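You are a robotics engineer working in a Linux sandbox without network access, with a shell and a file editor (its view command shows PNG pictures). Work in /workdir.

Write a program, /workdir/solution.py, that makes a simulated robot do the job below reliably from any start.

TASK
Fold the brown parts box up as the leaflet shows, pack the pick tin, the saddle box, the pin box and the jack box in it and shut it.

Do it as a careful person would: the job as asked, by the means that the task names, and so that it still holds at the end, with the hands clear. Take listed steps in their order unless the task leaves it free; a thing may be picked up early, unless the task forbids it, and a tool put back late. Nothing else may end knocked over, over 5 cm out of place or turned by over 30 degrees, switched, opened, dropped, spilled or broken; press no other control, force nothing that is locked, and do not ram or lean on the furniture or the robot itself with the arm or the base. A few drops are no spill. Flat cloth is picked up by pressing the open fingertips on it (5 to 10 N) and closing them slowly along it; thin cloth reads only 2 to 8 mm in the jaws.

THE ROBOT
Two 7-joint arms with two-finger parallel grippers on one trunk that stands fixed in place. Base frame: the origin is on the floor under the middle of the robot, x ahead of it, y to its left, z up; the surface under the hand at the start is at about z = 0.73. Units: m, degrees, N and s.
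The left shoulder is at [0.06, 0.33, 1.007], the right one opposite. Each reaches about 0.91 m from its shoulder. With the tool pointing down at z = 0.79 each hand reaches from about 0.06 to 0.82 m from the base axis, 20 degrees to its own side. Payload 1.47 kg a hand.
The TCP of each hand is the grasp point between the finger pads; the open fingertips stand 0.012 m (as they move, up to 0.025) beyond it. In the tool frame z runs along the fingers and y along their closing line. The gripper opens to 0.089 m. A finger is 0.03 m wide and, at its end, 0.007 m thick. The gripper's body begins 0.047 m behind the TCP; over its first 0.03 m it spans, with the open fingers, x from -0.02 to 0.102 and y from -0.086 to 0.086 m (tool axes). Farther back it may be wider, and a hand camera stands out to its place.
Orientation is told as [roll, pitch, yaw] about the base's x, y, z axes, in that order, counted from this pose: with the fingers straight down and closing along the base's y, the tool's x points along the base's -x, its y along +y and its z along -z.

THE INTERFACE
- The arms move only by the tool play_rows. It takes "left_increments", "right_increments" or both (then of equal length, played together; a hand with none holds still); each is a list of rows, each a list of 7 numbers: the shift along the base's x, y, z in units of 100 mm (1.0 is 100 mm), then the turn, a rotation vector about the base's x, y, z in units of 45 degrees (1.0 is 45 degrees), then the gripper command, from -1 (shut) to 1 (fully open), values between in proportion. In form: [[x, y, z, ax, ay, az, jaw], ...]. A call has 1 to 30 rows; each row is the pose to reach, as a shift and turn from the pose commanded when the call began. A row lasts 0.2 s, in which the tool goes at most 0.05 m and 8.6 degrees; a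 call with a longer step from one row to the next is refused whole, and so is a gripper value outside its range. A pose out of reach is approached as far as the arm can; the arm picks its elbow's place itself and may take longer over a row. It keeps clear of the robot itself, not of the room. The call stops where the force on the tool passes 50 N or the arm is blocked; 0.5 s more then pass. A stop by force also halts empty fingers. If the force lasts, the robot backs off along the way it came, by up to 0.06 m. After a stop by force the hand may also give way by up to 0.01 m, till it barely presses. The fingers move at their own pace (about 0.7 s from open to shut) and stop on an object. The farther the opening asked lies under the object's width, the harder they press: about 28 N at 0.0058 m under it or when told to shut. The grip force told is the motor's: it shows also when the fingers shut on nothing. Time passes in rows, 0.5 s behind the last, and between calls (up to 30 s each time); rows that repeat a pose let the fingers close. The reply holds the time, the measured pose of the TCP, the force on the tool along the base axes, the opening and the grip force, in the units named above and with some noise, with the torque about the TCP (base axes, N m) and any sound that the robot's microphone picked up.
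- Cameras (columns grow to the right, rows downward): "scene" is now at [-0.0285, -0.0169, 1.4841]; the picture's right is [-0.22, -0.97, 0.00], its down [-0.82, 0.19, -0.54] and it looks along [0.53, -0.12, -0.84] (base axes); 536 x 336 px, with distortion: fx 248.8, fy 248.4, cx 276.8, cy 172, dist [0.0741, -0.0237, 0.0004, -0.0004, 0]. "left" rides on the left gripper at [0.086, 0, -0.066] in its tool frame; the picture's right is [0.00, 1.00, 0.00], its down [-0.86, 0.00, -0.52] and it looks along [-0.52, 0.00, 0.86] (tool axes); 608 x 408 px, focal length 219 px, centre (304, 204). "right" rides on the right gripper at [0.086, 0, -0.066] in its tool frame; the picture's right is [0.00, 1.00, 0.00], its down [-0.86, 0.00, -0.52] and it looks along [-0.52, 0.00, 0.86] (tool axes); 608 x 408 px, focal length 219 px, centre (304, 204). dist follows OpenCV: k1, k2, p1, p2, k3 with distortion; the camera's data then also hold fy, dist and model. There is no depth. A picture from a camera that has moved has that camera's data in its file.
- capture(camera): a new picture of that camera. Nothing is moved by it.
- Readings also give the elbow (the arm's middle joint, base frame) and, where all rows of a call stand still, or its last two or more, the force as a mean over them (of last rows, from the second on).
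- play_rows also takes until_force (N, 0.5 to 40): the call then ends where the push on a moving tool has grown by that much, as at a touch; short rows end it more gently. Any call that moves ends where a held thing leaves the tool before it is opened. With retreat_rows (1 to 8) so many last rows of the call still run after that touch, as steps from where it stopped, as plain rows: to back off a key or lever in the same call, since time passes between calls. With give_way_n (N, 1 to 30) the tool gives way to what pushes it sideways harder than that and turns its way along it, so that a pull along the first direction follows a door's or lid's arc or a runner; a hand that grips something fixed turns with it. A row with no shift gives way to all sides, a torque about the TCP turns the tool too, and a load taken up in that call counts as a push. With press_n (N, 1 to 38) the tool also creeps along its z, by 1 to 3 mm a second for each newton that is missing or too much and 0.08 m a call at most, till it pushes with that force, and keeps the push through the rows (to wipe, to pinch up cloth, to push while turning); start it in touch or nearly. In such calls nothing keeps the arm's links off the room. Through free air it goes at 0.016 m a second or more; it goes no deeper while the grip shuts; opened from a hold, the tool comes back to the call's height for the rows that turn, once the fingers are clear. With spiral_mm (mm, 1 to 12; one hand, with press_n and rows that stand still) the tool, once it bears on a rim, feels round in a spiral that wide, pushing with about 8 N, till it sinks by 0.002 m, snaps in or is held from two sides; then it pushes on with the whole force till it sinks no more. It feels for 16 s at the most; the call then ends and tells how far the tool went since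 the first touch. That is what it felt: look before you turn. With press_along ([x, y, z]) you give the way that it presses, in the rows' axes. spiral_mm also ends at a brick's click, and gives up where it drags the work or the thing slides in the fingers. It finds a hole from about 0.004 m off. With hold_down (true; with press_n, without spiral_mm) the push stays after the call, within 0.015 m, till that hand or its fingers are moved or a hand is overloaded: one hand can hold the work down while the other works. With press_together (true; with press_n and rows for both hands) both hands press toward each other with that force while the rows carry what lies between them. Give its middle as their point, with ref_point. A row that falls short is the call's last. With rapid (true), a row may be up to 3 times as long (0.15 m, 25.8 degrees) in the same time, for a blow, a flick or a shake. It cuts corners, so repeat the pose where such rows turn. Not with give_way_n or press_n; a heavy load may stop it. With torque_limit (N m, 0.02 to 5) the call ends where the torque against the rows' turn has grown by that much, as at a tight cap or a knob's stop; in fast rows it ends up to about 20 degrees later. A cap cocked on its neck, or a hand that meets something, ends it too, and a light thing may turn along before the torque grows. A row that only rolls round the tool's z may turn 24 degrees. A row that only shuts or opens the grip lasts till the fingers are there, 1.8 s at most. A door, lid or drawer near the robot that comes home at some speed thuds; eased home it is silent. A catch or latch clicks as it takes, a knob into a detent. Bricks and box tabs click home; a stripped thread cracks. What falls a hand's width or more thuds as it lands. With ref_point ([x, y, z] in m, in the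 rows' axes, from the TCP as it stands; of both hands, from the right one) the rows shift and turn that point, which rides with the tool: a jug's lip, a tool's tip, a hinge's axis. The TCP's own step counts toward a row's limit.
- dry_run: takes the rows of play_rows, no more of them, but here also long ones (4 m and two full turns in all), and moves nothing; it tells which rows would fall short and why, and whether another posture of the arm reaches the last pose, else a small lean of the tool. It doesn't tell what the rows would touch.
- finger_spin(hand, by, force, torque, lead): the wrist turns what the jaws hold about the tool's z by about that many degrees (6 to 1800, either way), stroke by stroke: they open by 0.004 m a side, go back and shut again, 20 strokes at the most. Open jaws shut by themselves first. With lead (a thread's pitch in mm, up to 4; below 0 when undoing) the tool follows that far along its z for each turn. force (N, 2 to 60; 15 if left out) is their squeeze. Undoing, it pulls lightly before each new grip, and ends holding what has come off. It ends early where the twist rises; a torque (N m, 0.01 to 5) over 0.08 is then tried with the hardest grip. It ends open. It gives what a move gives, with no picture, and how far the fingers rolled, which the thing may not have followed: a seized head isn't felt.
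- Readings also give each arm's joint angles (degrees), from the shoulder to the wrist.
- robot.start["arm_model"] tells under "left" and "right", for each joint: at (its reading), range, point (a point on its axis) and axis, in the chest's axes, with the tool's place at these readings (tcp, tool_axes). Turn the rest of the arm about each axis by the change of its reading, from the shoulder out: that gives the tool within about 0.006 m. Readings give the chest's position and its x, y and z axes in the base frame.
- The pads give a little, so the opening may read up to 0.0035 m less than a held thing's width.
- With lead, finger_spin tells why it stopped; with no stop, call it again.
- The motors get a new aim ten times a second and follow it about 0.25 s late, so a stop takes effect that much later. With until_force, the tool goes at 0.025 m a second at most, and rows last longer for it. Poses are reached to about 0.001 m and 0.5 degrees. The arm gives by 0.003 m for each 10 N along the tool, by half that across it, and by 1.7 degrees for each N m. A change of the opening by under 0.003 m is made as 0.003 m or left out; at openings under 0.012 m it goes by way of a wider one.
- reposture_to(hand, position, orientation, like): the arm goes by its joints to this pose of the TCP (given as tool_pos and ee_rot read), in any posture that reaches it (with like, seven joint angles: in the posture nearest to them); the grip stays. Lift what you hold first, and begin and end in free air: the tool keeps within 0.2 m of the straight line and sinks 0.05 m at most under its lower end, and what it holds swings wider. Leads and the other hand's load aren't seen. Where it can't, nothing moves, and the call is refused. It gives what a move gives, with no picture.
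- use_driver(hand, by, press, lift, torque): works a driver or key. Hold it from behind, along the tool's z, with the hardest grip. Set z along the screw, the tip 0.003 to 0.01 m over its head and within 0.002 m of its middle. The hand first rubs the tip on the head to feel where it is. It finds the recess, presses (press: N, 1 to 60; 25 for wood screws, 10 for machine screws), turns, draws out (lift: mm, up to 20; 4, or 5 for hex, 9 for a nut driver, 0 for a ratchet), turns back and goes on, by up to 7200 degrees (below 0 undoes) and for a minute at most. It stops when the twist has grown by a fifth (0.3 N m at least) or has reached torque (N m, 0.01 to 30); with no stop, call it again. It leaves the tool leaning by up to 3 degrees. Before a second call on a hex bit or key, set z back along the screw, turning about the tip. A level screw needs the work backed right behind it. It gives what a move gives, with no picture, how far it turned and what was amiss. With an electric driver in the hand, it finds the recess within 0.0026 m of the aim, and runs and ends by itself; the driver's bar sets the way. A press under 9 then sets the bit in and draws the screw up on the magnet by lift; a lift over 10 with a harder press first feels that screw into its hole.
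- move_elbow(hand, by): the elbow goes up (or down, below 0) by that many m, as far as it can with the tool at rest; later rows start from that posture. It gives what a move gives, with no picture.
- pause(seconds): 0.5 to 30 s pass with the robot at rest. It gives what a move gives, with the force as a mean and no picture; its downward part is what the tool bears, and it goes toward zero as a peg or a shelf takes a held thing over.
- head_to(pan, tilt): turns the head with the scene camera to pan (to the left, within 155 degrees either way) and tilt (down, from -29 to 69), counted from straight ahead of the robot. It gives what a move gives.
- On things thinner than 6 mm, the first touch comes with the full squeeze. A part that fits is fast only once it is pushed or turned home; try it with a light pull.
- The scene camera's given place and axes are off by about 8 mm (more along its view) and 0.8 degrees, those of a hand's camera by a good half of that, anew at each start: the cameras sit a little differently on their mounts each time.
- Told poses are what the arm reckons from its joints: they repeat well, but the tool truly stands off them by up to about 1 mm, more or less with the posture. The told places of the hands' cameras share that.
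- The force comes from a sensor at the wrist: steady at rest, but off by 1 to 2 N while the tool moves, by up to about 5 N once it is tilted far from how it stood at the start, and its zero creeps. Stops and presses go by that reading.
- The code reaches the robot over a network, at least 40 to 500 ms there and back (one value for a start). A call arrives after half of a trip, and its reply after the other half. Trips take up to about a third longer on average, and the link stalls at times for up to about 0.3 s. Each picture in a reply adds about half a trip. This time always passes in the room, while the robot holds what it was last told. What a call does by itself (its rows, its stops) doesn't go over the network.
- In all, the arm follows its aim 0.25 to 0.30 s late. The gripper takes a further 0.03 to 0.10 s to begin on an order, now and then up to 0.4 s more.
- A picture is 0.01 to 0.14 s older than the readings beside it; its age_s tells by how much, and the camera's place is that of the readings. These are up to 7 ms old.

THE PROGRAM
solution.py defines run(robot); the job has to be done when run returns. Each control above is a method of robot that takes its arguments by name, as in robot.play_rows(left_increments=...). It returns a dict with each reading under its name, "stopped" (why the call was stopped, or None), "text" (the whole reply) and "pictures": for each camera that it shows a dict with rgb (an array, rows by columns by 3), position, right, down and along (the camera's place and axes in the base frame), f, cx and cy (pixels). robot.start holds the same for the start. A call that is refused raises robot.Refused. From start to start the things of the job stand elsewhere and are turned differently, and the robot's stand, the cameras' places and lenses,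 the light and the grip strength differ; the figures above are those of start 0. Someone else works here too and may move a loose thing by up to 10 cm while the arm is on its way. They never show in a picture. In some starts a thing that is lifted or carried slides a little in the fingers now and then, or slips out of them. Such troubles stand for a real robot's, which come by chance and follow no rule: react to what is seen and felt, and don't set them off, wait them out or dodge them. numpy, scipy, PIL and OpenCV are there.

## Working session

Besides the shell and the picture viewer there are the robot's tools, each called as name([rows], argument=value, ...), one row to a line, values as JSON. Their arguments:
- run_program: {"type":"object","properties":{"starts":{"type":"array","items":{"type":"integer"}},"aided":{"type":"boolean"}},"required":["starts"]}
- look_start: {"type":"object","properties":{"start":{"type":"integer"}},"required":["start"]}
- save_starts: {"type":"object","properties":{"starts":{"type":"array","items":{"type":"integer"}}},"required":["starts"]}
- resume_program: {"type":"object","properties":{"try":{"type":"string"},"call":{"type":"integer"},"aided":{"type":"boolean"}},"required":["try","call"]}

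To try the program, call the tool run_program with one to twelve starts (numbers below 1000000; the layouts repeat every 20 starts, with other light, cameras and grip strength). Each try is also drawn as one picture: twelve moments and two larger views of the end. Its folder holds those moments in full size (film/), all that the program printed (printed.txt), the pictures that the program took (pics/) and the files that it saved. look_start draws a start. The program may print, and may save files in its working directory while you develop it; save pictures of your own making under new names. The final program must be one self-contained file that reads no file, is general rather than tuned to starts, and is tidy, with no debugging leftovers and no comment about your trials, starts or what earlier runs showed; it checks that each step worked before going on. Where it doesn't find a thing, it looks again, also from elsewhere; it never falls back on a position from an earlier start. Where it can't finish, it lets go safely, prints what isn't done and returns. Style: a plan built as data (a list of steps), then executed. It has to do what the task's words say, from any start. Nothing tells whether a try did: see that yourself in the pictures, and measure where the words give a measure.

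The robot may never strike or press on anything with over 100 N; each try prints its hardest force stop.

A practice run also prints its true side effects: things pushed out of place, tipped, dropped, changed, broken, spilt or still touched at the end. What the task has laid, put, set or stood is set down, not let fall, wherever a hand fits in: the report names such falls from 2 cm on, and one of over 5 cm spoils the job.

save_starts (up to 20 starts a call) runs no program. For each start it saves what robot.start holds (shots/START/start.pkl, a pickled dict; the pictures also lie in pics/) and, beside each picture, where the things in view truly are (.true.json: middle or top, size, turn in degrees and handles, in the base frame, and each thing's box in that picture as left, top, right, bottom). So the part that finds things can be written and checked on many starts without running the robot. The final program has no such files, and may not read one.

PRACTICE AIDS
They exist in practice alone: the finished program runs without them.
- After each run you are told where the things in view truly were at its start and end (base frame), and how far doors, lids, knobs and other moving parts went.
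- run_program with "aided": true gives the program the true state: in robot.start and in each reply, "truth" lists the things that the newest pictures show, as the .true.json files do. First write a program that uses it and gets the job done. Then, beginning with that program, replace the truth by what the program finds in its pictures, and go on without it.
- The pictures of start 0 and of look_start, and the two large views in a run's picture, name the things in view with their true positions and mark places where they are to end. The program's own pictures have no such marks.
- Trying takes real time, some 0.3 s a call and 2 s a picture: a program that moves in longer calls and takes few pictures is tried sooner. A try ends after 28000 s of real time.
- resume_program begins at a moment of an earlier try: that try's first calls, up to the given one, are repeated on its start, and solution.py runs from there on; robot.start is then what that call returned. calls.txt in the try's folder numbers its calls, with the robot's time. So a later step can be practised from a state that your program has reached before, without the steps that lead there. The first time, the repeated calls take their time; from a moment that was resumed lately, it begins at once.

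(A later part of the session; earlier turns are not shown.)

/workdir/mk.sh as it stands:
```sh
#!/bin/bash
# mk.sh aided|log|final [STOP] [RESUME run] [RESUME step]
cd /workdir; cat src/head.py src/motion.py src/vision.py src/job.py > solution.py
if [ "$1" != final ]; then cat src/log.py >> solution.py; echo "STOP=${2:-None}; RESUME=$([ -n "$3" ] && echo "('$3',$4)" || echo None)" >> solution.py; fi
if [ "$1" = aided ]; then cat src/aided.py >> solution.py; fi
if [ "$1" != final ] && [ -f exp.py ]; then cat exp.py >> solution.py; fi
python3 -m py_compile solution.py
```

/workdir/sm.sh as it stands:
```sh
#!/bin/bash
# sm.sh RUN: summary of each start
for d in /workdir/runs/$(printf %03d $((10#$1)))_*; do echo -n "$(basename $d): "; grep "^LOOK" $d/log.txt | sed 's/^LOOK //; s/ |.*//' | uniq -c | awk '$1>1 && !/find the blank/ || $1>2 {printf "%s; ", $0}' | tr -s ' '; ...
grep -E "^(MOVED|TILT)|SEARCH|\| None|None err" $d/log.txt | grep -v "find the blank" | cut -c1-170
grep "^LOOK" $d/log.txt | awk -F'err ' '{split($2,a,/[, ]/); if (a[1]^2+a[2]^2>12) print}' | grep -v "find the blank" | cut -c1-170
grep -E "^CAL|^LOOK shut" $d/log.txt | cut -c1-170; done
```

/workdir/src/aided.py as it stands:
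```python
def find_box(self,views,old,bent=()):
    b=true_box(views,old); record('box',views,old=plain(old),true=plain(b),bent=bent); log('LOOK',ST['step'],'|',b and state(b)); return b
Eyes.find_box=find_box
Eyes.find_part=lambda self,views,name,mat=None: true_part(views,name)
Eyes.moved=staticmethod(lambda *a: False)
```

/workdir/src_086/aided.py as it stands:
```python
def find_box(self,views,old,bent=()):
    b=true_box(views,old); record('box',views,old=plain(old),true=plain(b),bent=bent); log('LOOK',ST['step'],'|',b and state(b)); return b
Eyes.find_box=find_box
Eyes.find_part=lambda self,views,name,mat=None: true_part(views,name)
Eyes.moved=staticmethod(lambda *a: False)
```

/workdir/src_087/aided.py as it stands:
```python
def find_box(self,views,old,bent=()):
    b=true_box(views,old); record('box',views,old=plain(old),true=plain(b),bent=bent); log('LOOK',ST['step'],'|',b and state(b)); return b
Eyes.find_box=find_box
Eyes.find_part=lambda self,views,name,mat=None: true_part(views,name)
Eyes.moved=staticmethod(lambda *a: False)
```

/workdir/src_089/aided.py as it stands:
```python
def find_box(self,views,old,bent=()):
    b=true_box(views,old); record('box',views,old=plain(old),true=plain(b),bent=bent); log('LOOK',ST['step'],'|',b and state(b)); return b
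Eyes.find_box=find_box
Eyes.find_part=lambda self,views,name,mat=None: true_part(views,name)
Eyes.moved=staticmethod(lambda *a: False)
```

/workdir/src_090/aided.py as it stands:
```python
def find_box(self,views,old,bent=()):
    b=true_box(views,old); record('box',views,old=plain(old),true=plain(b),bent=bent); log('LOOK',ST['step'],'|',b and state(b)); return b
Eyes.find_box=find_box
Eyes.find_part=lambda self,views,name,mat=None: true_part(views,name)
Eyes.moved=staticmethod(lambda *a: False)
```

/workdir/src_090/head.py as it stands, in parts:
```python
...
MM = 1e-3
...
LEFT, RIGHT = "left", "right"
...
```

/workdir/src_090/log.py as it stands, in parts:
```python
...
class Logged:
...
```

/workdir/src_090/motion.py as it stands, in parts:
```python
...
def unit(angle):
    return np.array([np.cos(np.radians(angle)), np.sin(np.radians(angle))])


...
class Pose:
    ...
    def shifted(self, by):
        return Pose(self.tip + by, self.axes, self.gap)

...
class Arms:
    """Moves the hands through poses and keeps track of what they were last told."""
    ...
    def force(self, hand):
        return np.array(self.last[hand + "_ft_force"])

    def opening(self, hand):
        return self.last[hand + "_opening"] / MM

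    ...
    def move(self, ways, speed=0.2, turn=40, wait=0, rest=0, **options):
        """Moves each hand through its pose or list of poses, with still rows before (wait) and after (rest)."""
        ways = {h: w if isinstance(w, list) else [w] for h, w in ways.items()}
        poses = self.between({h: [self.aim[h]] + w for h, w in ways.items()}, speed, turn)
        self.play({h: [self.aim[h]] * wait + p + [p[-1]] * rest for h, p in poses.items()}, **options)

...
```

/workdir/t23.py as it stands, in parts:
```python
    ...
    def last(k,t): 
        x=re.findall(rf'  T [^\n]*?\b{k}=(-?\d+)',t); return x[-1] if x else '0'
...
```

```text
truly, at the end (base frame, m): thumb nut middle [0.558, -0.472, 0.896], turned -90.0 degrees; thumb nut middle [0.614, -0.472, 0.896], turned -90.0 degrees; brown parts box wall top middle [0.443, -0.1, 0.781], turned to 88.1 degrees (shut 90.0, open 0.0); brown parts box front wall middle [0.442, -0.103, 0.756], turned to 89.4 degrees (shut 90.0, open 0.0); brown parts box inner wall middle [0.443, -0.096, 0.757], turned to 91.1 degrees (shut 90.0, open 0.0); brown parts box lid flap middle [0.443, -0.092, 0.76], turned to 86.9 degrees (shut 90.0, open 0.0); valve middle [0.586, -0.548, 0.833], turned -90.0 degrees; valve cage middle [0.586, -0.56, 0.855], turned -90.0 degrees; brown parts box lid middle [0.444, -0.027, 0.78], turned to 92.7 degrees (shut 90.0, open 0.0); brown parts box right lid wing middle [0.526, -0.031, 0.762], turned to 89.6 degrees (shut 90.0, open 0.0); brown parts box right side middle [0.53, -0.035, 0.756], turned to 89.5 degrees (shut 90.0, open 0.0); folded teal t-shirt middle [0.583, 0.633, 0.761], turned -89.0 degrees; valve amp middle [0.612, -0.56, 0.814], turned -90.0 degrees; folded teal t-shirt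 middle [0.586, 0.637, 0.74], turned -91.0 degrees; burnt valve middle [0.586, -0.606, 0.833], turned -90.0 degrees; brown parts box left lid wing middle [0.362, -0.029, 0.762], turned to 90.4 degrees (shut 90.0, open 0.0)
truly, parts that move: brown parts box right side turns from 90 (shut) to 0 (open) degrees: 0 at the start, 0 to 148.5 on the way, 89.5 at the end; brown parts box front wall turns from 90 (shut) to 0 (open) degrees: -0 at the start, -0 to 90.5 on the way, 89.4 at the end; brown parts box right front ear turns from 90 (shut) to 0 (open) degrees: -0 at the start, -28.1 to 134.8 on the way, 89.6 at the end; brown parts box wall top turns from 90 (shut) to 0 (open) degrees: 0 at the start, 0 to 91.4 on the way, 88.1 at the end; brown parts box back wall turns from 90 (shut) to 0 (open) degrees: -0 at the start, -0.2 to 90.6 on the way, 87.4 at the end; brown parts box right back ear turns from 90 (shut) to 0 (open) degrees: 0 at the start, -28.6 to 148.5 on the way, 89.4 at the end; brown parts box inner wall turns from 90 (shut) to 0 (open) degrees: 0 at the start, -1.8 to 110 on the way, 91.1 at the end; brown parts box left side turns from 90 (shut) to 0 (open) degrees: -0 at the start, -0 to 149 on the way, 89.1 at the end
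set the pin box aside: the pin box is not in the fingers
pack the saddle box: stopped in row 5 (right hand): the held thing left the tool; the commanded pose is now the measured one
The box is folded, packed and shut.
sim 986 calls 532

start 113: the program ran to its end; ended at 906 s after 502 calls; force stops 0; side effects: none; picture: runs/104_start113/film.png
truly, at the start (base frame, m): brown parts box middle [0.472, 0.102, 0.732], turned -122.0 degrees; pick tin middle [0.631, -0.29, 0.738], turned -83.0 degrees; brown parts box inside top [0.473, 0.101, 0.733], turned -122.0 degrees; saddle box middle [0.606, -0.195, 0.738], turned -114.0 degrees; pin box middle [0.437, -0.137, 0.738], turned 103.0 degrees; jack box middle [0.745, -0.168, 0.739], turned 177.0 degrees; brown parts box front wall middle [0.392, 0.152, 0.732], turned to -0.0 degrees (shut 90.0, open 0.0); brown parts box wall top middle [0.369, 0.167, 0.732], turned to 0.0 degrees (shut 90.0, open 0.0); brown parts box inner wall middle [0.346, 0.181, 0.732], turned to 0.0 degrees (shut 90.0, open 0.0); brown parts box left front ear middle [0.45, 0.247, 0.732], turned to -0.0 degrees (shut 90.0, open 0.0); brown parts box left side middle [0.531, 0.196, 0.732], turned to -0.0 degrees (shut 90.0, open 0.0); brown parts box right front ear middle [0.333, 0.058, 0.732], turned to -0.0 degrees (shut 90.0, open 0.0); brown parts box right side middle [0.413, 0.008, 0.732], turned to -0.0 degrees (shut 90.0, open 0.0); brown parts box back wall middle [0.551, 0.052, 0.732], turned to -0.1 degrees (shut 90.0, open 0.0); brown parts box left back ear middle [0.61, 0.147, 0.732], turned to -0.0 degrees (shut 90.0, open 0.0); brown parts box right back ear middle [0.492, -0.041, 0.732], turned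 to -0.0 degrees (shut 90.0, open 0.0)
truly, at the end (base frame, m): brown parts box wall top middle [0.442, -0.104, 0.781], turned to 90.3 degrees (shut 90.0, open 0.0); brown parts box front wall middle [0.442, -0.107, 0.756], turned to 89.4 degrees (shut 90.0, open 0.0); folded teal t-shirt middle [0.633, 0.533, 0.761], turned -89.0 degrees; brown parts box inner wall middle [0.442, -0.1, 0.756], turned to 88.9 degrees (shut 90.0, open 0.0); brown parts box lid flap middle [0.442, -0.096, 0.759], turned to 86.7 degrees (shut 90.0, open 0.0); folded teal t-shirt middle [0.636, 0.537, 0.74], turned -91.0 degrees; thumb nut middle [0.608, -0.572, 0.896], turned -90.0 degrees; slide stand middle [0.393, 0.55, 0.759], turned -90.0 degrees; brown parts box lid middle [0.443, -0.031, 0.78], turned to 93.0 degrees (shut 90.0, open 0.0); brown parts box right lid wing middle [0.525, -0.035, 0.762], turned to 89.8 degrees (shut 90.0, open 0.0); brown parts box right side middle [0.53, -0.039, 0.756], turned to 89.3 degrees (shut 90.0, open 0.0); thumb nut middle [0.664, -0.572, 0.896], turned -90.0 degrees; brown parts box left lid wing middle [0.361, -0.033, 0.762], turned to 89.3 degrees (shut 90.0, open 0.0); brown parts box left side middle [0.356, -0.037, 0.756], turned to 89.4 degrees (shut 90.0, open 0.0); brass slide middle [0.509, 0.695, 0.76], turned -90.0 degrees; brown parts box back wall middle [0.444, 0.032, 0.756], turned to 87.4 degrees (shut 90.0, open 0.0)
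truly, parts that move: brown parts box front wall turns from 90 (shut) to 0 (open) degrees: -0 at the start, -0 to 90.5 on the way, 89.4 at the end; brown parts box wall top turns from 90 (shut) to 0 (open) degrees: 0 at the start, 0 to 92 on the way, 90.3 at the end; brown parts box inner wall turns from 90 (shut) to 0 (open) degrees: 0 at the start, -1.6 to 108.5 on the way, 88.9 at the end; brown parts box left front ear turns from 90 (shut) to 0 (open) degrees: -0 at the start, -28.6 to 140.9 on the way, 89.6 at the end; brown parts box left side turns from 90 (shut) to 0 (open) degrees: -0 at the start, -0 to 148.7 on the way, 89.4 at the end; brown parts box right front ear turns from 90 (shut) to 0 (open) degrees: -0 at the start, -30.6 to 135 on the way, 89.6 at the end; brown parts box right side turns from 90 (shut) to 0 (open) degrees: -0 at the start, -0 to 149.2 on the way, 89.3 at the end; brown parts box back wall turns from 90 (shut) to 0 (open) degrees: -0.1 at the start, -0.1 to 90.6 on the way, 87.4 at the end
set the pick tin aside: the pick tin is not in the fingers
The box is folded, packed and shut.
sim 906 calls 502

start 114: the program ran to its end; ended at 947 s after 510 calls; force stops 0; side effects: none; picture: runs/104_start114/film.png
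truly, at the start (base frame, m): brown parts box middle [0.522, 0.193, 0.732], turned -54.0 degrees; pick tin middle [0.665, -0.071, 0.738], turned 171.0 degrees; brown parts box inside top [0.523, 0.194, 0.733], turned -54.0 degrees; saddle box middle [0.433, -0.071, 0.738], turned 131.0 degrees; pin box middle [0.636, -0.162, 0.738], turned -171.0 degrees; jack box middle [0.531, -0.032, 0.739], turned 72.0 degrees; brown parts box front wall middle [0.446, 0.138, 0.732], turned to -0.0 degrees (shut 90.0, open 0.0); brown parts box wall top middle [0.423, 0.121, 0.732], turned to 0.0 degrees (shut 90.0, open 0.0); brown parts box inner wall middle [0.401, 0.105, 0.732], turned to 0.0 degrees (shut 90.0, open 0.0); brown parts box left front ear middle [0.379, 0.227, 0.732], turned to -0.0 degrees (shut 90.0, open 0.0); brown parts box right front ear middle [0.511, 0.048, 0.732], turned to -0.0 degrees (shut 90.0, open 0.0); brown parts box left side middle [0.456, 0.283, 0.732], turned to -0.0 degrees (shut 90.0, open 0.0); thumb nut middle [0.608, -0.522, 0.896], turned -90.0 degrees; brown parts box right side middle [0.587, 0.104, 0.732], turned to -0.0 degrees (shut 90.0, open 0.0); brown parts box back wall middle [0.597, 0.249, 0.732], turned to -0.1 degrees (shut 90.0, open 0.0); thumb nut middle [0.664, -0.522, 0.896], turned -90.0 degrees
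truly, at the end (base frame, m): thumb nut middle [0.608, -0.522, 0.896], turned -90.0 degrees; brown parts box wall top middle [0.446, -0.104, 0.781], turned to 88.1 degrees (shut 90.0, open 0.0); brown parts box front wall middle [0.446, -0.107, 0.756], turned to 89.4 degrees (shut 90.0, open 0.0); thumb nut middle [0.664, -0.522, 0.896], turned -90.0 degrees; brown parts box inner wall middle [0.446, -0.1, 0.757], turned to 91.0 degrees (shut 90.0, open 0.0); brown parts box lid flap middle [0.446, -0.095, 0.758], turned to 86.1 degrees (shut 90.0, open 0.0); folded teal t-shirt middle [0.633, 0.583, 0.761], turned -89.0 degrees; brown parts box lid middle [0.445, -0.03, 0.779], turned to 93.6 degrees (shut 90.0, open 0.0); brown parts box right side middle [0.532, -0.037, 0.756], turned to 89.5 degrees (shut 90.0, open 0.0); brown parts box right lid wing middle [0.528, -0.033, 0.761], turned to 89.8 degrees (shut 90.0, open 0.0); folded teal t-shirt middle [0.636, 0.587, 0.74], turned -91.0 degrees; slide stand middle [0.393, 0.6, 0.759], turned -90.0 degrees; brown parts box left lid wing middle [0.363, -0.033, 0.761], turned to 89.3 degrees (shut 90.0, open 0.0); brown parts box left side middle [0.359, -0.038, 0.756], turned to 89.6 degrees (shut 90.0, open 0.0); valve middle [0.636, -0.598, 0.833], turned -90.0 degrees; valve cage middle [0.636, -0.61, 0.855], turned -90.0 degrees
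truly, parts that move: brown parts box front wall turns from 90 (shut) to 0 (open) degrees: -0 at the start, -0 to 90.5 on the way, 89.4 at the end; brown parts box wall top turns from 90 (shut) to 0 (open) degrees: 0 at the start, 0 to 92.4 on the way, 88.1 at the end; brown parts box inner wall turns from 90 (shut) to 0 (open) degrees: 0 at the start, -2.1 to 110.1 on the way, 91 at the end; brown parts box left front ear turns from 90 (shut) to 0 (open) degrees: -0 at the start, -29.5 to 136.9 on the way, 89.6 at the end; brown parts box right front ear turns from 90 (shut) to 0 (open) degrees: -0 at the start, -29.5 to 137.2 on the way, 89.6 at the end; brown parts box left side turns from 90 (shut) to 0 (open) degrees: -0 at the start, -0 to 148.9 on the way, 89.6 at the end; brown parts box right side turns from 90 (shut) to 0 (open) degrees: -0 at the start, -0 to 148.9 on the way, 89.5 at the end; brown parts box back wall turns from 90 (shut) to 0 (open) degrees: -0.1 at the start, -0.2 to 90.6 on the way, 87.5 at the end
The box is folded, packed and shut.
sim 946 calls 510

start 115: the program ran to its end; ended at 919 s after 500 calls; force stops 0; side effects: none; picture: runs/104_start115/film.png
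truly, at the start (base frame, m): brown parts box middle [0.505, 0.256, 0.732], turned 100.0 degrees; pick tin middle [0.461, -0.046, 0.738], turned 50.0 degrees; brown parts box inside top [0.503, 0.256, 0.733], turned 100.0 degrees; saddle box middle [0.54, -0.148, 0.738], turned 51.0 degrees; pin box middle [0.633, -0.023, 0.738], turned -57.0 degrees; jack box middle [0.678, -0.143, 0.739], turned 80.0 degrees; brown parts box back wall middle [0.413, 0.241, 0.732], turned to -0.1 degrees (shut 90.0, open 0.0); brown parts box left side middle [0.523, 0.147, 0.732], turned to -0.0 degrees (shut 90.0, open 0.0); brown parts box left back ear middle [0.431, 0.131, 0.732], turned to -0.0 degrees (shut 90.0, open 0.0); brown parts box front wall middle [0.597, 0.272, 0.732], turned to -0.0 degrees (shut 90.0, open 0.0); brown parts box right side middle [0.487, 0.366, 0.732], turned to -0.0 degrees (shut 90.0, open 0.0); brown parts box right back ear middle [0.395, 0.35, 0.732], turned to -0.0 degrees (shut 90.0, open 0.0); brown parts box wall top middle [0.625, 0.276, 0.732], turned to 0.0 degrees (shut 90.0, open 0.0); brown parts box left front ear middle [0.617, 0.162, 0.732], turned to -0.0 degrees (shut 90.0, open 0.0); brown parts box lid middle [0.325, 0.226, 0.731], turned to 0.1 degrees (shut 90.0, open 0.0); brown parts box left lid wing middle [0.339, 0.126, 0.731], turned to 0.0 degrees (shut 90.0, open 0.0)
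truly, at the end (base frame, m): thumb nut middle [0.558, -0.422, 0.896], turned -90.0 degrees; valve middle [0.586, -0.498, 0.833], turned -90.0 degrees; valve cage middle [0.587, -0.51, 0.855], turned -90.0 degrees; brown parts box wall top middle [0.439, -0.103, 0.781], turned to 87.5 degrees (shut 90.0, open 0.0); brown parts box front wall middle [0.438, -0.107, 0.756], turned to 89.4 degrees (shut 90.0, open 0.0); brown parts box inner wall middle [0.439, -0.1, 0.757], turned to 91.6 degrees (shut 90.0, open 0.0); brown parts box lid flap middle [0.439, -0.095, 0.758], turned to 86.2 degrees (shut 90.0, open 0.0); burnt valve middle [0.586, -0.556, 0.833], turned -90.0 degrees; valve amp middle [0.612, -0.51, 0.814], turned -90.0 degrees; brown parts box lid middle [0.44, -0.03, 0.779], turned to 93.5 degrees (shut 90.0, open 0.0); brown parts box right side middle [0.527, -0.04, 0.756], turned to 89.4 degrees (shut 90.0, open 0.0); brown parts box right lid wing middle [0.523, -0.035, 0.761], turned to 89.2 degrees (shut 90.0, open 0.0); thumb nut middle [0.558, -0.598, 0.896], turned -90.0 degrees; thumb nut middle [0.614, -0.598, 0.896], turned -90.0 degrees; brown parts box left lid wing middle [0.358, -0.031, 0.761], turned to 89.8 degrees (shut 90.0, open 0.0); brown parts box left side middle [0.354, -0.035, 0.756], turned to 89.6 degrees (shut 90.0, open 0.0)
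truly, parts that move: brown parts box back wall turns from 90 (shut) to 0 (open) degrees: -0.1 at the start, -0.1 to 90.6 on the way, 87.5 at the end; brown parts box left side turns from 90 (shut) to 0 (open) degrees: -0 at the start, -0 to 148.7 on the way, 89.6 at the end; brown parts box left back ear turns from 90 (shut) to 0 (open) degrees: -0 at the start, -29.1 to 149.8 on the way, 89.4 at the end; brown parts box front wall turns from 90 (shut) to 0 (open) degrees: -0 at the start, -0 to 90.5 on the way, 89.4 at the end; brown parts box right side turns from 90 (shut) to 0 (open) degrees: -0 at the start, -0 to 148.6 on the way, 89.4 at the end; brown parts box right back ear turns from 90 (shut) to 0 (open) degrees: -0 at the start, -28.9 to 147.1 on the way, 89.4 at the end; brown parts box wall top turns from 90 (shut) to 0 (open) degrees: 0 at the start, 0 to 91.4 on the way, 87.5 at the end; brown parts box left front ear turns from 90 (shut) to 0 (open) degrees: -0 at the start, -28.6 to 138.7 on the way, 89.6 at the end
pack the pick tin: stopped in row 13 (right hand): the held thing left the tool; the commanded pose is now the measured one
The box is folded, packed and shut.
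sim 919 calls 500

start 116: the program ran to its end; ended at 940 s after 493 calls; force stops 0; side effects: none; picture: runs/104_start116/film.png
truly, at the start (base frame, m): brown parts box middle [0.48, 0.164, 0.732], turned 112.0 degrees; pick tin middle [0.42, -0.188, 0.738], turned 47.0 degrees; brown parts box inside top [0.478, 0.163, 0.733], turned 112.0 degrees; saddle box middle [0.596, -0.101, 0.738], turned -77.0 degrees; pin box middle [0.539, -0.222, 0.738], turned -3.0 degrees; jack box middle [0.471, -0.107, 0.739], turned -159.0 degrees; brown parts box right side middle [0.438, 0.267, 0.732], turned to -0.0 degrees (shut 90.0, open 0.0); brown parts box right back ear middle [0.352, 0.232, 0.732], turned to -0.0 degrees (shut 90.0, open 0.0); brown parts box back wall middle [0.393, 0.129, 0.732], turned to -0.1 degrees (shut 90.0, open 0.0); brown parts box right lid wing middle [0.27, 0.188, 0.731], turned to 0.0 degrees (shut 90.0, open 0.0); brown parts box right front ear middle [0.526, 0.302, 0.732], turned to -0.0 degrees (shut 90.0, open 0.0); brown parts box lid middle [0.311, 0.096, 0.731], turned to 0.1 degrees (shut 90.0, open 0.0); brown parts box front wall middle [0.567, 0.199, 0.732], turned to -0.0 degrees (shut 90.0, open 0.0); brown parts box wall top middle [0.592, 0.21, 0.732], turned to 0.0 degrees (shut 90.0, open 0.0); brown parts box left side middle [0.521, 0.061, 0.732], turned to -0.0 degrees (shut 90.0, open 0.0); brown parts box left back ear middle [0.435, 0.026, 0.732], turned to -0.0 degrees (shut 90.0, open 0.0)
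truly, at the end (base frame, m): thumb nut middle [0.558, -0.522, 0.896], turned -90.0 degrees; thumb nut middle [0.614, -0.522, 0.896], turned -90.0 degrees; brown parts box wall top middle [0.442, -0.102, 0.781], turned to 88.4 degrees (shut 90.0, open 0.0); brown parts box front wall middle [0.442, -0.105, 0.756], turned to 89.4 degrees (shut 90.0, open 0.0); brown parts box inner wall middle [0.442, -0.098, 0.757], turned to 90.8 degrees (shut 90.0, open 0.0); brown parts box lid flap middle [0.442, -0.093, 0.757], turned to 85.8 degrees (shut 90.0, open 0.0); folded teal t-shirt middle [0.583, 0.583, 0.761], turned -89.0 degrees; folded teal t-shirt middle [0.586, 0.587, 0.74], turned -91.0 degrees; brown parts box lid middle [0.443, -0.029, 0.779], turned to 93.9 degrees (shut 90.0, open 0.0); brown parts box right side middle [0.529, -0.037, 0.756], turned to 89.5 degrees (shut 90.0, open 0.0); brown parts box right lid wing middle [0.525, -0.032, 0.76], turned to 89.6 degrees (shut 90.0, open 0.0); valve middle [0.586, -0.598, 0.833], turned -90.0 degrees; valve cage middle [0.586, -0.61, 0.855], turned -90.0 degrees; slide stand middle [0.343, 0.6, 0.759], turned -90.0 degrees; brown parts box left side middle [0.356, -0.035, 0.756], turned to 89.7 degrees (shut 90.0, open 0.0); brown parts box back wall middle [0.444, 0.035, 0.756], turned to 87.5 degrees (shut 90.0, open 0.0)
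truly, parts that move: brown parts box right side turns from 90 (shut) to 0 (open) degrees: -0 at the start, -0 to 148.5 on the way, 89.5 at the end; brown parts box right back ear turns from 90 (shut) to 0 (open) degrees: -0 at the start, -28.6 to 148.3 on the way, 89.4 at the end; brown parts box back wall turns from 90 (shut) to 0 (open) degrees: -0.1 at the start, -0.1 to 90.6 on the way, 87.5 at the end; brown parts box right lid wing turns from 90 (shut) to 0 (open) degrees: 0 at the start, 0 to 155.3 on the way, 89.6 at the end; brown parts box right front ear turns from 90 (shut) to 0 (open) degrees: -0 at the start, -28.1 to 135.1 on the way, 89.6 at the end; brown parts box lid turns from 90 (shut) to 0 (open) degrees: 0.1 at the start, -0.2 to 93.9 on the way, 93.9 at the end; brown parts box front wall turns from 90 (shut) to 0 (open) degrees: -0 at the start, -0 to 90.6 on the way, 89.4 at the end; brown parts box wall top turns from 90 (shut) to 0 (open) degrees: 0 at the start, 0 to 93.2 on the way, 88.4 at the end
The box is folded, packed and shut.
sim 939 calls 493

start 117: the program ran to its end; ended at 1123 s after 523 calls; force stops 1, the hardest at 50 N; side effects: none; picture: runs/104_start117/film.png
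truly, at the start (base frame, m): brown parts box middle [0.492, 0.29, 0.732], turned -89.0 degrees; pick tin middle [0.658, -0.037, 0.738], turned 98.0 degrees; brown parts box inside top [0.494, 0.29, 0.733], turned -89.0 degrees; saddle box middle [0.574, 0.081, 0.738], turned 134.0 degrees; pin box middle [0.552, -0.012, 0.738], turned -99.0 degrees; jack box middle [0.529, -0.111, 0.739], turned -142.0 degrees; brown parts box left side middle [0.49, 0.401, 0.732], turned to -0.0 degrees (shut 90.0, open 0.0); brown parts box left back ear middle [0.583, 0.402, 0.732], turned to -0.0 degrees (shut 90.0, open 0.0); brown parts box back wall middle [0.586, 0.291, 0.732], turned to -0.1 degrees (shut 90.0, open 0.0); brown parts box left front ear middle [0.395, 0.399, 0.732], turned to -0.0 degrees (shut 90.0, open 0.0); brown parts box front wall middle [0.398, 0.288, 0.732], turned to -0.0 degrees (shut 90.0, open 0.0); brown parts box wall top middle [0.371, 0.287, 0.732], turned to 0.0 degrees (shut 90.0, open 0.0); brown parts box left lid wing middle [0.675, 0.394, 0.731], turned to 0.0 degrees (shut 90.0, open 0.0); brown parts box lid middle [0.674, 0.293, 0.731], turned to 0.1 degrees (shut 90.0, open 0.0); brown parts box inner wall middle [0.343, 0.287, 0.732], turned to 0.0 degrees (shut 90.0, open 0.0); brown parts box right side middle [0.494, 0.179, 0.732], turned to -0.0 degrees (shut 90.0, open 0.0)
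truly, at the end (base frame, m): brown parts box wall top middle [0.442, -0.103, 0.781], turned to 88.4 degrees (shut 90.0, open 0.0); valve middle [0.636, -0.498, 0.833], turned -90.0 degrees; valve cage middle [0.636, -0.51, 0.855], turned -90.0 degrees; brown parts box front wall middle [0.442, -0.107, 0.756], turned to 89.4 degrees (shut 90.0, open 0.0); brown parts box inner wall middle [0.442, -0.099, 0.757], turned to 90.8 degrees (shut 90.0, open 0.0); brown parts box lid flap middle [0.442, -0.095, 0.759], turned to 86.5 degrees (shut 90.0, open 0.0); brown parts box lid middle [0.442, -0.03, 0.78], turned to 93.1 degrees (shut 90.0, open 0.0); brown parts box right lid wing middle [0.525, -0.034, 0.761], turned to 89.3 degrees (shut 90.0, open 0.0); brown parts box right side middle [0.529, -0.038, 0.756], turned to 89.7 degrees (shut 90.0, open 0.0); burnt valve middle [0.636, -0.556, 0.833], turned -90.0 degrees; thumb nut middle [0.608, -0.598, 0.896], turned -90.0 degrees; valve amp middle [0.662, -0.51, 0.814], turned -90.0 degrees; thumb nut middle [0.664, -0.598, 0.896], turned -90.0 degrees; brown parts box left lid wing middle [0.361, -0.032, 0.761], turned to 90.7 degrees (shut 90.0, open 0.0); brown parts box left side middle [0.356, -0.036, 0.756], turned to 89.9 degrees (shut 90.0, open 0.0); brown parts box back wall middle [0.443, 0.033, 0.756], turned to 87.4 degrees (shut 90.0, open 0.0)
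truly, parts that move: brown parts box left side turns from 90 (shut) to 0 (open) degrees: -0 at the start, -0 to 148.7 on the way, 89.9 at the end; brown parts box left back ear turns from 90 (shut) to 0 (open) degrees: -0 at the start, -29.4 to 149.8 on the way, 89.4 at the end; brown parts box back wall turns from 90 (shut) to 0 (open) degrees: -0.1 at the start, -0.2 to 90.7 on the way, 87.4 at the end; brown parts box left front ear turns from 90 (shut) to 0 (open) degrees: -0 at the start, -28.8 to 137.8 on the way, 89.6 at the end; brown parts box front wall turns from 90 (shut) to 0 (open) degrees: -0 at the start, -0 to 90.6 on the way, 89.4 at the end; brown parts box wall top turns from 90 (shut) to 0 (open) degrees: 0 at the start, 0 to 95.6 on the way, 88.4 at the end; brown parts box left lid wing turns from 90 (shut) to 0 (open) degrees: 0 at the start, 0 to 155.9 on the way, 90.7 at the end; brown parts box lid turns from 90 (shut) to 0 (open) degrees: 0.1 at the start, -0.1 to 93.1 on the way, 93.1 at the end
raise the second side: stopped in row 4 (left hand): the force on the tool passed its limit at 50 N (the readings are from after the stop); the commanded pose is now the measured one
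The box is folded, packed and shut.
sim 1121 calls 523

start 118: the program ran to its end; ended at 1032 s after 492 calls; force stops 0; side effects: none; picture: runs/104_start118/film.png
truly, at the start (base frame, m): brown parts box middle [0.395, 0.051, 0.732], turned -44.0 degrees; pick tin middle [0.495, -0.27, 0.738], turned 45.0 degrees; brown parts box inside top [0.396, 0.052, 0.733], turned -44.0 degrees; saddle box middle [0.519, -0.178, 0.738], turned 66.0 degrees; pin box middle [0.423, -0.166, 0.738], turned -123.0 degrees; jack box middle [0.625, -0.244, 0.739], turned 25.0 degrees; brown parts box back wall middle [0.46, 0.119, 0.732], turned to -0.1 degrees (shut 90.0, open 0.0); brown parts box right front ear middle [0.408, -0.094, 0.732], turned to -0.0 degrees (shut 90.0, open 0.0); brown parts box inner wall middle [0.291, -0.056, 0.732], turned to 0.0 degrees (shut 90.0, open 0.0); brown parts box lid middle [0.521, 0.182, 0.731], turned to 0.1 degrees (shut 90.0, open 0.0); brown parts box left back ear middle [0.379, 0.195, 0.732], turned to -0.0 degrees (shut 90.0, open 0.0); brown parts box right back ear middle [0.539, 0.041, 0.732], turned to -0.0 degrees (shut 90.0, open 0.0); brown parts box wall top middle [0.31, -0.036, 0.732], turned to 0.0 degrees (shut 90.0, open 0.0); brown parts box left side middle [0.315, 0.128, 0.732], turned to -0.0 degrees (shut 90.0, open 0.0); brown parts box left lid wing middle [0.451, 0.254, 0.731], turned to 0.0 degrees (shut 90.0, open 0.0); brown parts box right side middle [0.475, -0.026, 0.732], turned to -0.0 degrees (shut 90.0, open 0.0)
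truly, at the end (base frame, m): folded teal t-shirt middle [0.583, 0.483, 0.761], turned -89.0 degrees; folded teal t-shirt middle [0.586, 0.487, 0.74], turned -91.0 degrees; brown parts box wall top middle [0.442, -0.103, 0.781], turned to 88.2 degrees (shut 90.0, open 0.0); brown parts box front wall middle [0.442, -0.106, 0.756], turned to 89.4 degrees (shut 90.0, open 0.0); brown parts box lid flap middle [0.442, -0.094, 0.761], turned to 87.3 degrees (shut 90.0, open 0.0); brown parts box inner wall middle [0.442, -0.099, 0.757], turned to 91.0 degrees (shut 90.0, open 0.0); slide stand middle [0.343, 0.5, 0.759], turned -90.0 degrees; brown parts box lid middle [0.443, -0.029, 0.781], turned to 92.2 degrees (shut 90.0, open 0.0); brown parts box right lid wing middle [0.525, -0.034, 0.763], turned to 89.8 degrees (shut 90.0, open 0.0); brown parts box right side middle [0.53, -0.038, 0.756], turned to 89.7 degrees (shut 90.0, open 0.0); thumb nut middle [0.558, -0.622, 0.896], turned -90.0 degrees; guitar slide middle [0.516, 0.645, 0.76], turned -90.0 degrees; brass slide middle [0.459, 0.645, 0.76], turned -90.0 degrees; thumb nut middle [0.614, -0.622, 0.896], turned -90.0 degrees; brown parts box left lid wing middle [0.361, -0.031, 0.763], turned to 88.8 degrees (shut 90.0, open 0.0); guitar slide middle [0.402, 0.645, 0.76], turned -90.0 degrees
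truly, parts that move: brown parts box back wall turns from 90 (shut) to 0 (open) degrees: -0.1 at the start, -0.2 to 90.7 on the way, 87.4 at the end; brown parts box right front ear turns from 90 (shut) to 0 (open) degrees: -0 at the start, -33.7 to 135.8 on the way, 89.6 at the end; brown parts box inner wall turns from 90 (shut) to 0 (open) degrees: 0 at the start, -1.4 to 111.5 on the way, 91 at the end; brown parts box lid turns from 90 (shut) to 0 (open) degrees: 0.1 at the start, -0.1 to 92.2 on the way, 92.2 at the end; brown parts box left back ear turns from 90 (shut) to 0 (open) degrees: -0 at the start, -28.6 to 150 on the way, 89.4 at the end; brown parts box right back ear turns from 90 (shut) to 0 (open) degrees: -0 at the start, -34.2 to 148.6 on the way, 89.4 at the end; brown parts box wall top turns from 90 (shut) to 0 (open) degrees: 0 at the start, 0 to 88.2 on the way, 88.2 at the end; brown parts box left side turns from 90 (shut) to 0 (open) degrees: -0 at the start, -0 to 148.5 on the way, 90 at the end
The box is folded, packed and shut.
sim 1031 calls 492

start 119: the program ran to its end; ended at 1041 s after 519 calls; force stops 0; side effects: none; picture: runs/104_start119/film.png
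truly, at the start (base frame, m): brown parts box middle [0.453, 0.055, 0.731], turned -105.0 degrees; pick tin middle [0.38, -0.128, 0.738], turned 163.0 degrees; brown parts box inside top [0.455, 0.054, 0.733], turned -105.0 degrees; saddle box middle [0.54, -0.129, 0.738], turned -66.0 degrees; pin box middle [0.674, -0.292, 0.738], turned -61.0 degrees; jack box middle [0.598, -0.248, 0.739], turned 13.0 degrees; brown parts box left side middle [0.481, 0.162, 0.731], turned to -0.0 degrees (shut 90.0, open 0.0); brown parts box front wall middle [0.362, 0.078, 0.731], turned to -0.0 degrees (shut 90.0, open 0.0); brown parts box left front ear middle [0.389, 0.186, 0.731], turned to -0.0 degrees (shut 90.0, open 0.0); brown parts box wall top middle [0.335, 0.085, 0.731], turned to -0.0 degrees (shut 90.0, open 0.0); brown parts box back wall middle [0.544, 0.031, 0.731], turned to -0.0 degrees (shut 90.0, open 0.0); brown parts box left back ear middle [0.571, 0.138, 0.731], turned to 0.0 degrees (shut 90.0, open 0.0); brown parts box inner wall middle [0.309, 0.092, 0.731], turned to -0.0 degrees (shut 90.0, open 0.0); brown parts box right side middle [0.425, -0.053, 0.731], turned to 0.0 degrees (shut 90.0, open 0.0); brown parts box right front ear middle [0.333, -0.029, 0.731], turned to -0.0 degrees (shut 90.0, open 0.0); brown parts box right back ear middle [0.516, -0.076, 0.731], turned to 0.0 degrees (shut 90.0, open 0.0)
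truly, at the end (base frame, m): brown parts box wall top middle [0.441, -0.107, 0.781], turned to 87.8 degrees (shut 90.0, open 0.0); brown parts box front wall middle [0.441, -0.11, 0.756], turned to 89.4 degrees (shut 90.0, open 0.0); brown parts box inner wall middle [0.441, -0.103, 0.757], turned to 91.3 degrees (shut 90.0, open 0.0); folded teal t-shirt middle [0.633, 0.533, 0.761], turned -89.0 degrees; brown parts box lid flap middle [0.441, -0.098, 0.759], turned to 86.4 degrees (shut 90.0, open 0.0); thumb nut middle [0.608, -0.572, 0.896], turned -90.0 degrees; folded teal t-shirt middle [0.636, 0.537, 0.74], turned -91.0 degrees; slide stand middle [0.393, 0.55, 0.759], turned -90.0 degrees; brown parts box lid middle [0.441, -0.033, 0.78], turned to 93.3 degrees (shut 90.0, open 0.0); brown parts box right lid wing middle [0.523, -0.037, 0.761], turned to 89.8 degrees (shut 90.0, open 0.0); brown parts box right side middle [0.528, -0.041, 0.756], turned to 89.3 degrees (shut 90.0, open 0.0); thumb nut middle [0.664, -0.572, 0.896], turned -90.0 degrees; brown parts box left side middle [0.355, -0.04, 0.756], turned to 90.1 degrees (shut 90.0, open 0.0); brass slide middle [0.509, 0.695, 0.76], turned -90.0 degrees; brown parts box back wall middle [0.442, 0.03, 0.756], turned to 87.5 degrees (shut 90.0, open 0.0); guitar slide middle [0.566, 0.695, 0.76], turned -90.0 degrees
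truly, parts that move: brown parts box left side turns from 90 (shut) to 0 (open) degrees: -0 at the start, -0 to 148.4 on the way, 90.1 at the end; brown parts box front wall turns from 90 (shut) to 0 (open) degrees: -0 at the start, -0 to 90.5 on the way, 89.4 at the end; brown parts box left front ear turns from 90 (shut) to 0 (open) degrees: -0 at the start, -27.8 to 138.8 on the way, 89.6 at the end; brown parts box wall top turns from 90 (shut) to 0 (open) degrees: -0 at the start, -0 to 92.2 on the way, 87.8 at the end; brown parts box back wall turns from 90 (shut) to 0 (open) degrees: -0 at the start, -0.2 to 91.3 on the way, 87.5 at the end; brown parts box left back ear turns from 90 (shut) to 0 (open) degrees: 0 at the start, -28 to 151.2 on the way, 89.4 at the end; brown parts box inner wall turns from 90 (shut) to 0 (open) degrees: -0 at the start, -2 to 111.9 on the way, 91.3 at the end; brown parts box right side turns from 90 (shut) to 0 (open) degrees: 0 at the start, -0.2 to 149.3 on the way, 89.3 at the end
pack the pick tin: the pick tin is not in the fingers
The box is folded, packed and shut.
sim 1040 calls 519
```

```bash
cd /workdir && ./sm.sh 104; sed -n '/^== raise the first side/,/^== raise the second/p' runs/104_start110/log.txt | grep -B7 -A3 "passed its limit" | cut -c1-165 | head -64
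```

```text
104_start110:  5 raise the first side; 
CAL s0.97  | err 1.0,-0.0,0.3 
LOOK shut the lid | (489,-36,-0) FW=91 BW=86 LID=91 FL=88 s0.95 | err 0.4,-0.8,0.5 WT=88-27
104_start111:  2 set the saddle box aside; 
CAL s0.97  | err -0.5,-0.6,0.2 
LOOK shut the lid | (441,-39,-1) RBE=82 RFE=86 FW=92 BW=87 LID=91 FL=88 s0.93 | err -0.8,-0.6,-0.0 WT=90-27
104_start112:  2 set the pin box aside; 2 pack the saddle box; 
CAL s0.90  | err 0.9,-0.3,-0.3 
LOOK shut the lid | (443,-35,-1) FW=91 BW=87 LID=91 FL=88 s0.96 | err -0.3,-0.7,-0.1 WT=88-25
104_start113: 
CAL s0.91  | err 0.1,-1.5,-0.1 
LOOK shut the lid | (442,-39,-1) BW=86 LID=91 FL=88 s0.96 | err -1.1,-1.3,-0.2 WT=90-27
104_start114: 
CAL s0.98  | err -0.2,0.4,0.3 
LOOK shut the lid | (445,-39,1) BW=87 LID=90 FL=88 s0.92 | err -0.2,-1.1,0.2 WT=88-26
104_start115:  2 pack the pick tin; 
CAL s0.91  | err -0.9,-0.9,-0.2 
LOOK shut the lid | (438,-38,-2) BW=86 LID=92 FL=88 s0.95 | err -2.4,-0.9,0.1 WT=88-23
104_start116: 
LOOK turn the wings to the hands | (575,-11,78)  s0.92 | err -1.3,-3.5,-1.0 WT=86-27
CAL s0.94  | err 0.5,-1.2,-0.6 
LOOK shut the lid | (441,-37,-1) WT=63 BW=86 LID=91 FL=88 s0.93 | err -1.7,-0.9,-0.6 WT=88-26
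104_start117:  2 raise the second side; 
CAL s0.97  | err 0.5,-1.0,-0.2 
LOOK shut the lid | (441,-38,-1) LS=89 RBE=83 LFE=84 BW=86 LID=92 FL=88 s0.94 | err -1.6,-0.6,-0.5 FW=89+5 WT=88-29
104_start118: 
CAL s0.89  | err -0.2,-1.2,-0.1 
LOOK shut the lid | (442,-38,-1) RBE=82 RFE=85 FW=91 BW=86 LID=91 FL=88 s0.93 | err -1.0,-1.1,0.2 WT=88-28
104_start119:  2 pack the pick tin; 
CAL s0.87  | err -1.2,-0.3,0.1 
LOOK shut the lid | (439,-40,-0) LS=87 LBE=82 BW=87 LID=90 FL=88 s0.95 | err -2.7,-0.1,0.0 WT=88-25
     r q=[35, 46, 3, 86, 22, 48, 76] p=[534.0, 95.1, 759.7] f=[-1.1, -1.3, 24.9] o=0.0 
#96 168.0 raise_side/lift/pry/go   
     l q=[5, 6, 19, 152, -5, 13, 88] p=[423.3, 162.3, 776.4] f=[0.0, -0.1, -0.1] o=50.3 
#97 169.4 raise_side/lift/pry   
     l q=[2, 10, 20, 151, -13, 10, 94] p=[423.2, 162.0, 756.9] f=[-2.3, 0.7, 9.1] o=51.1 
#98 170.2 raise_side/lift/pry   
     l q=[2, 11, 20, 150, -13, 11, 94] p=[424.2, 161.4, 757.0] f=[-4.1, 1.4, 7.6] o=51.5 
#99 173.2 raise_side/lift/pry ['press_n', 'press_along'] stopped in row 13 (right hand): the force on the tool passed its limit at 50 N (the readings are from after 
     l q=[2, 11, 19, 150, -13, 9, 94] p=[430.2, 157.9, 757.8] f=[0.2, 0.3, 0.1] o=58.1 
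     r q=[35, 46, 2, 86, 22, 48, 76] p=[534.6, 94.7, 760.3] f=[0.2, -1.1, 0.8] o=0.0 {'stops so far': '1, the hardest at 50 N'}
#100 175.2 let_go   
--
     r q=[34, 47, 3, 85, 22, 48, 77] p=[538.1, 94.4, 760.1] f=[-2.1, -1.5, 23.8] o=0.0 {'stops so far': '1, the hardest at 50 N'}
#117 195.8 raise_side/lift/pry/go   
     l q=[7, 7, 16, 150, -3, 14, 86] p=[427.2, 160.0, 776.8] f=[0.1, -0.5, -0.5] o=49.5 {'stops so far': '1, the hardest at 50 N'}
#118 197.2 raise_side/lift/pry   
     l q=[9, 11, 14, 150, -7, 10, 89] p=[428.0, 161.1, 757.1] f=[-0.8, 1.4, 6.3] o=49.9 {'stops so far': '1, the hardest at 50 N'}
#119 198.1 raise_side/lift/pry   
     l q=[9, 11, 14, 150, -7, 11, 89] p=[428.7, 160.4, 757.4] f=[-1.6, 1.0, 3.2] o=49.9 {'stops so far': '1, the hardest at 50 N'}
#120 202.1 raise_side/lift/pry ['press_n', 'press_along'] stopped in row 18 (right hand): the force on the tool passed its limit at 50 N (the readings are from after
     l q=[6, 9, 16, 155, -6, -2, 88] p=[439.0, 154.2, 772.4] f=[-0.1, 0.3, 0.0] o=49.5 
     r q=[34, 47, 2, 86, 22, 48, 77] p=[542.6, 91.2, 760.5] f=[-1.9, -2.3, 5.8] o=0.0 {'stops so far': '2, the hardest at 50 N'}
#121 203.9 let_go   
--
     r q=[34, 48, 2, 83, 21, 49, 76] p=[547.6, 90.5, 760.1] f=[-1.1, -0.7, 24.1] o=0.0 {'stops so far': '2, the hardest at 50 N'}
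#139 225.3 raise_side/lift/pry/go   
     l q=[7, 8, 17, 148, -6, 15, 89] p=[436.8, 156.2, 776.1] f=[-0.3, -0.1, 0.0] o=49.5 {'stops so far': '2, the hardest at 50 N'}
#140 226.7 raise_side/lift/pry   
     l q=[8, 12, 14, 148, -10, 12, 92] p=[437.2, 156.5, 757.3] f=[-1.5, 0.9, 6.7] o=49.9 {'stops so far': '2, the hardest at 50 N'}
#141 227.5 raise_side/lift/pry   
     l q=[8, 12, 14, 148, -10, 12, 92] p=[437.7, 156.0, 757.3] f=[-1.5, 1.3, 3.7] o=49.9 {'stops so far': '2, the hardest at 50 N'}
#142 230.6 raise_side/lift/pry ['press_n', 'press_along'] stopped in row 13 (right hand): the force on the tool passed its limit at 50 N (the readings are from after
     l q=[8, 13, 14, 148, -10, 9, 91] p=[444.8, 151.6, 758.0] f=[0.1, -0.2, -0.5] o=60.1 
     r q=[34, 48, 2, 84, 21, 49, 76] p=[549.0, 89.1, 760.6] f=[-0.4, -1.3, 1.6] o=0.0 {'stops so far': '3, the hardest at 50 N'}
#143 232.6 let_go   
--
     r q=[34, 48, 2, 82, 21, 50, 76] p=[554.0, 89.0, 759.8] f=[-0.9, -1.5, 23.6] o=0.0 {'stops so far': '3, the hardest at 50 N'}
#161 255.1 raise_side/lift/pry/go   
     l q=[13, 9, 11, 148, -2, 15, -95] p=[441.9, 155.8, 775.8] f=[0.0, -0.4, -0.1] o=49.9 {'stops so far': '3, the hardest at 50 N'}
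#162 256.6 raise_side/lift/pry   
     l q=[14, 12, 9, 147, -5, 12, -93] p=[442.7, 155.9, 757.1] f=[-1.3, 1.6, 7.5] o=50.3 {'stops so far': '3, the hardest at 50 N'}
#163 257.4 raise_side/lift/pry   
     l q=[14, 13, 10, 147, -4, 12, -93] p=[443.6, 155.4, 757.1] f=[-3.1, 1.3, 6.1] o=50.7 {'stops so far': '3, the hardest at 50 N'}
#164 262.0 raise_side/lift/pry ['press_n', 'press_along'] stopped in row 21 (right hand): the force on the tool passed its limit at 50 N (the readings are from after
     l q=[3, 10, 20, 155, -3, -7, -96] p=[454.6, 148.4, 780.7] f=[0.2, -0.1, -0.2] o=49.9 
     r q=[33, 48, 2, 82, 21, 50, 76] p=[558.6, 85.7, 760.4] f=[-1.2, -0.7, 2.4] o=0.0 {'stops so far': '4, the hardest at 50 N'}
     T LS=4 [555, 90, 731, -30.0, 0]
```

```bash
cd /workdir && grep -B12 -A5 "passed its limit" runs/104_start117/log.txt | cut -c1-165; grep -c "passed its limit" runs/08[6-9]*/log.txt runs/091*/log.txt | grep -v ":0" | tr '\n' ' '
```

```text
     l q=[9, 21, 28, 136, 18, 14, 107] p=[424.2, 23.9, 760.0] f=[-3.9, 2.0, 22.4] o=0.0 
#121 249.4 raise_side/hold/press   
     l q=[8, 21, 29, 137, 18, 14, 106] p=[424.0, 24.1, 760.0] f=[-1.6, -0.5, 24.4] o=0.0 
#122 252.5 raise_side/lift/pry/go   
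     r q=[20, 11, 10, 141, 14, 24, 18] p=[422.1, -104.1, 778.0] f=[-0.1, -0.1, 0.2] o=49.6 
#123 254.2 raise_side/lift/pry   
     r q=[20, 14, 10, 141, 14, 21, 17] p=[422.6, -104.0, 757.1] f=[-1.3, -0.2, 3.9] o=49.6 
#124 256.2 raise_side/lift/pry   
     r q=[20, 15, 10, 141, 15, 20, 16] p=[423.6, -102.5, 757.7] f=[-0.3, -0.3, -0.1] o=49.6 
#125 261.9 raise_side/lift/pry ['press_n', 'press_along']  
     l q=[4, 21, 33, 138, 21, 12, 103] p=[426.0, 21.4, 767.4] f=[-7.4, 2.0, 40.0] o=0.0 
     r q=[1, 18, 34, 137, 62, 20, -24] p=[419.2, -26.8, 781.8] f=[7.3, -2.6, -39.2] o=43.2 
#126 263.5 raise_side/lift/pry  stopped in row 4 (left hand): the force on the tool passed its limit at 50 N (the readings are from after the stop); the commanded po
     l q=[7, 21, 30, 138, 20, 13, 105] p=[423.3, 24.5, 760.8] f=[-0.9, 0.0, 3.1] o=0.0 
     r q=[-2, 15, 35, 139, 64, 23, -27] p=[423.2, -39.7, 796.1] f=[0.6, -0.9, 0.0] o=49.6 {'stops so far': '1, the hardest at 50 N'}
#127 265.8 let_go   
     r q=[-5, 5, 33, 142, 61, 32, -24] p=[421.8, -65.2, 833.5] f=[-0.2, 0.1, 0.4] o=66.0 {'stops so far': '1, the hardest at 50 N'}
#128 267.7 let_go   
runs/086_start22/log.txt:3 runs/086_start28/log.txt:3 runs/086_start29/log.txt:1 runs/086_start30/log.txt:1 runs/086_start34/log.txt:2 runs/086_start38/log.txt:1 runs/087_start48/log.txt:1 
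```

```bash
cd /workdir && sed -n '/^== raise the first side/,/^#122/p' runs/104_start117/log.txt | tail -42 | cut -c1-150; cat > exp.py <<'E'
def run(robot):
    robot=Logged(robot); a=Arms(robot); out=np.r_[unit(150),0]
    p=a.aim[LEFT]; print(p.tip,p.gap)
    for k in range(1,13):
        a.move({LEFT:p.shifted(-out*k*1.5*MM)},rest=1)
        print(k*1.5,'L',np.array(a.last['left_tool_pos'])*1e3,a.force(LEFT),round(a.opening(LEFT),1),'R',np.array(a.last['right_tool_pos'])*1e3,a.force(RIGHT),a.last['right_wrist_torque'],a.last['stopped'])
E
./mk.sh log
```

```text
     T LS=25 [493, 287, 731, -89.0, 0]
#100 209.8 raise_side/lift/slip_under   
     l q=[-25, 29, -4, 118, 41, 61, -57] p=[490.7, 436.1, 762.9] f=[-0.2, 0.5, 0.8] o=29.9 
#101 211.6 raise_side/lift/slip_under   
     l q=[-24, 28, -3, 120, 42, 59, -56] p=[490.8, 418.9, 763.5] f=[-0.4, 0.4, 0.9] o=29.9 
#102 213.9 raise_side/lift   
     l q=[-17, 19, -2, 127, 37, 49, -46] p=[491.4, 393.4, 782.6] f=[0.2, 4.0, 0.7] o=24.5 
     T LS=57 [493, 288, 731, -89.0, 0]
#103 215.2 raise_side   
     l q=[-11, 16, -3, 131, 32, 42, -39] p=[492.1, 383.9, 779.9] f=[-0.1, 3.4, 1.3] o=24.5 
     T LS=66 [493, 288, 731, -89.0, 0]
#104 216.7 raise_side/pinch   
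     l q=[-12, 17, -3, 130, 32, 42, -40] p=[491.8, 390.8, 776.6] f=[-0.8, 0.1, 3.2] o=3.1 
     T LS=69 [493, 288, 731, -89.0, 0]
#105 218.2 raise_side/withdraw   
     r q=[54, 58, -3, 64, 19, 45, 131] p=[488.0, 276.2, 785.3] f=[0.0, -0.2, 0.2] o=0.0 
#106 222.3 raise_side/withdraw/go   
     r q=[14, 13, 0, 102, 22, 62, 4] p=[580.6, -127.8, 974.6] f=[0.1, -0.2, 0.4] o=0.0 
#107 223.8 raise_side   
     l q=[4, 13, -9, 136, 5, 31, -9] p=[492.4, 375.7, 779.9] f=[-0.6, 0.1, 5.3] o=2.7 
     T LS=89 [493, 289, 731, -89.0, 0]
#108 228.0 raise_side/drag   
     l q=[28, 12, 3, 138, -2, 30, 32] p=[426.6, 106.9, 779.8] f=[0.5, 1.5, 5.6] o=2.7 
#109 230.4 raise_side   
     l q=[-4, 14, 20, 143, 71, 34, -49] p=[425.4, 133.8, 769.5] f=[-1.1, -0.4, 6.4] o=2.7 
     T LS=51 [423, 17, 731, -90.0, 0]
#110 233.1 raise_side/release   
     l q=[-7, 4, 16, 146, 62, 42, -43] p=[424.9, 168.4, 810.8] f=[-0.1, 0.2, 0.8] o=40.1 
#111 235.5 look/withdraw/go   
     l q=[-13, 2, 12, 116, 22, 65, -11] p=[535.9, 268.9, 972.2] f=[0.2, -0.1, 0.4] o=0.0 
     r q=[8, 2, -4, 116, 23, 63, -7] p=[535.4, -227.7, 974.1] f=[-0.5, 0.0, 0.4] o=0.0 
LOOK raise the first side | (423,17,-91) LS=50 s0.98 | err -0.3,-0.3,-0.2 
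== raise the second side (after call 114)
#117 244.2 raise_side/hold/approach/go   
     l q=[9, 19, 28, 136, 20, 18, 106] p=[423.5, 24.3, 772.6] f=[0.0, -0.3, 0.7] o=0.0 
#119 246.8 raise_side/hold/press   
     l q=[9, 22, 28, 136, 18, 15, 107] p=[424.4, 23.9, 760.1] f=[-5.6, 3.4, 18.1] o=0.0 
#120 248.2 raise_side/hold/press   
     l q=[9, 21, 28, 136, 18, 14, 107] p=[424.2, 23.9, 760.0] f=[-3.9, 2.0, 22.4] o=0.0 
#121 249.4 raise_side/hold/press   
     l q=[8, 21, 29, 137, 18, 14, 106] p=[424.0, 24.1, 760.0] f=[-1.6, -0.5, 24.4] o=0.0 
#122 252.5 raise_side/lift/pry/go   
```

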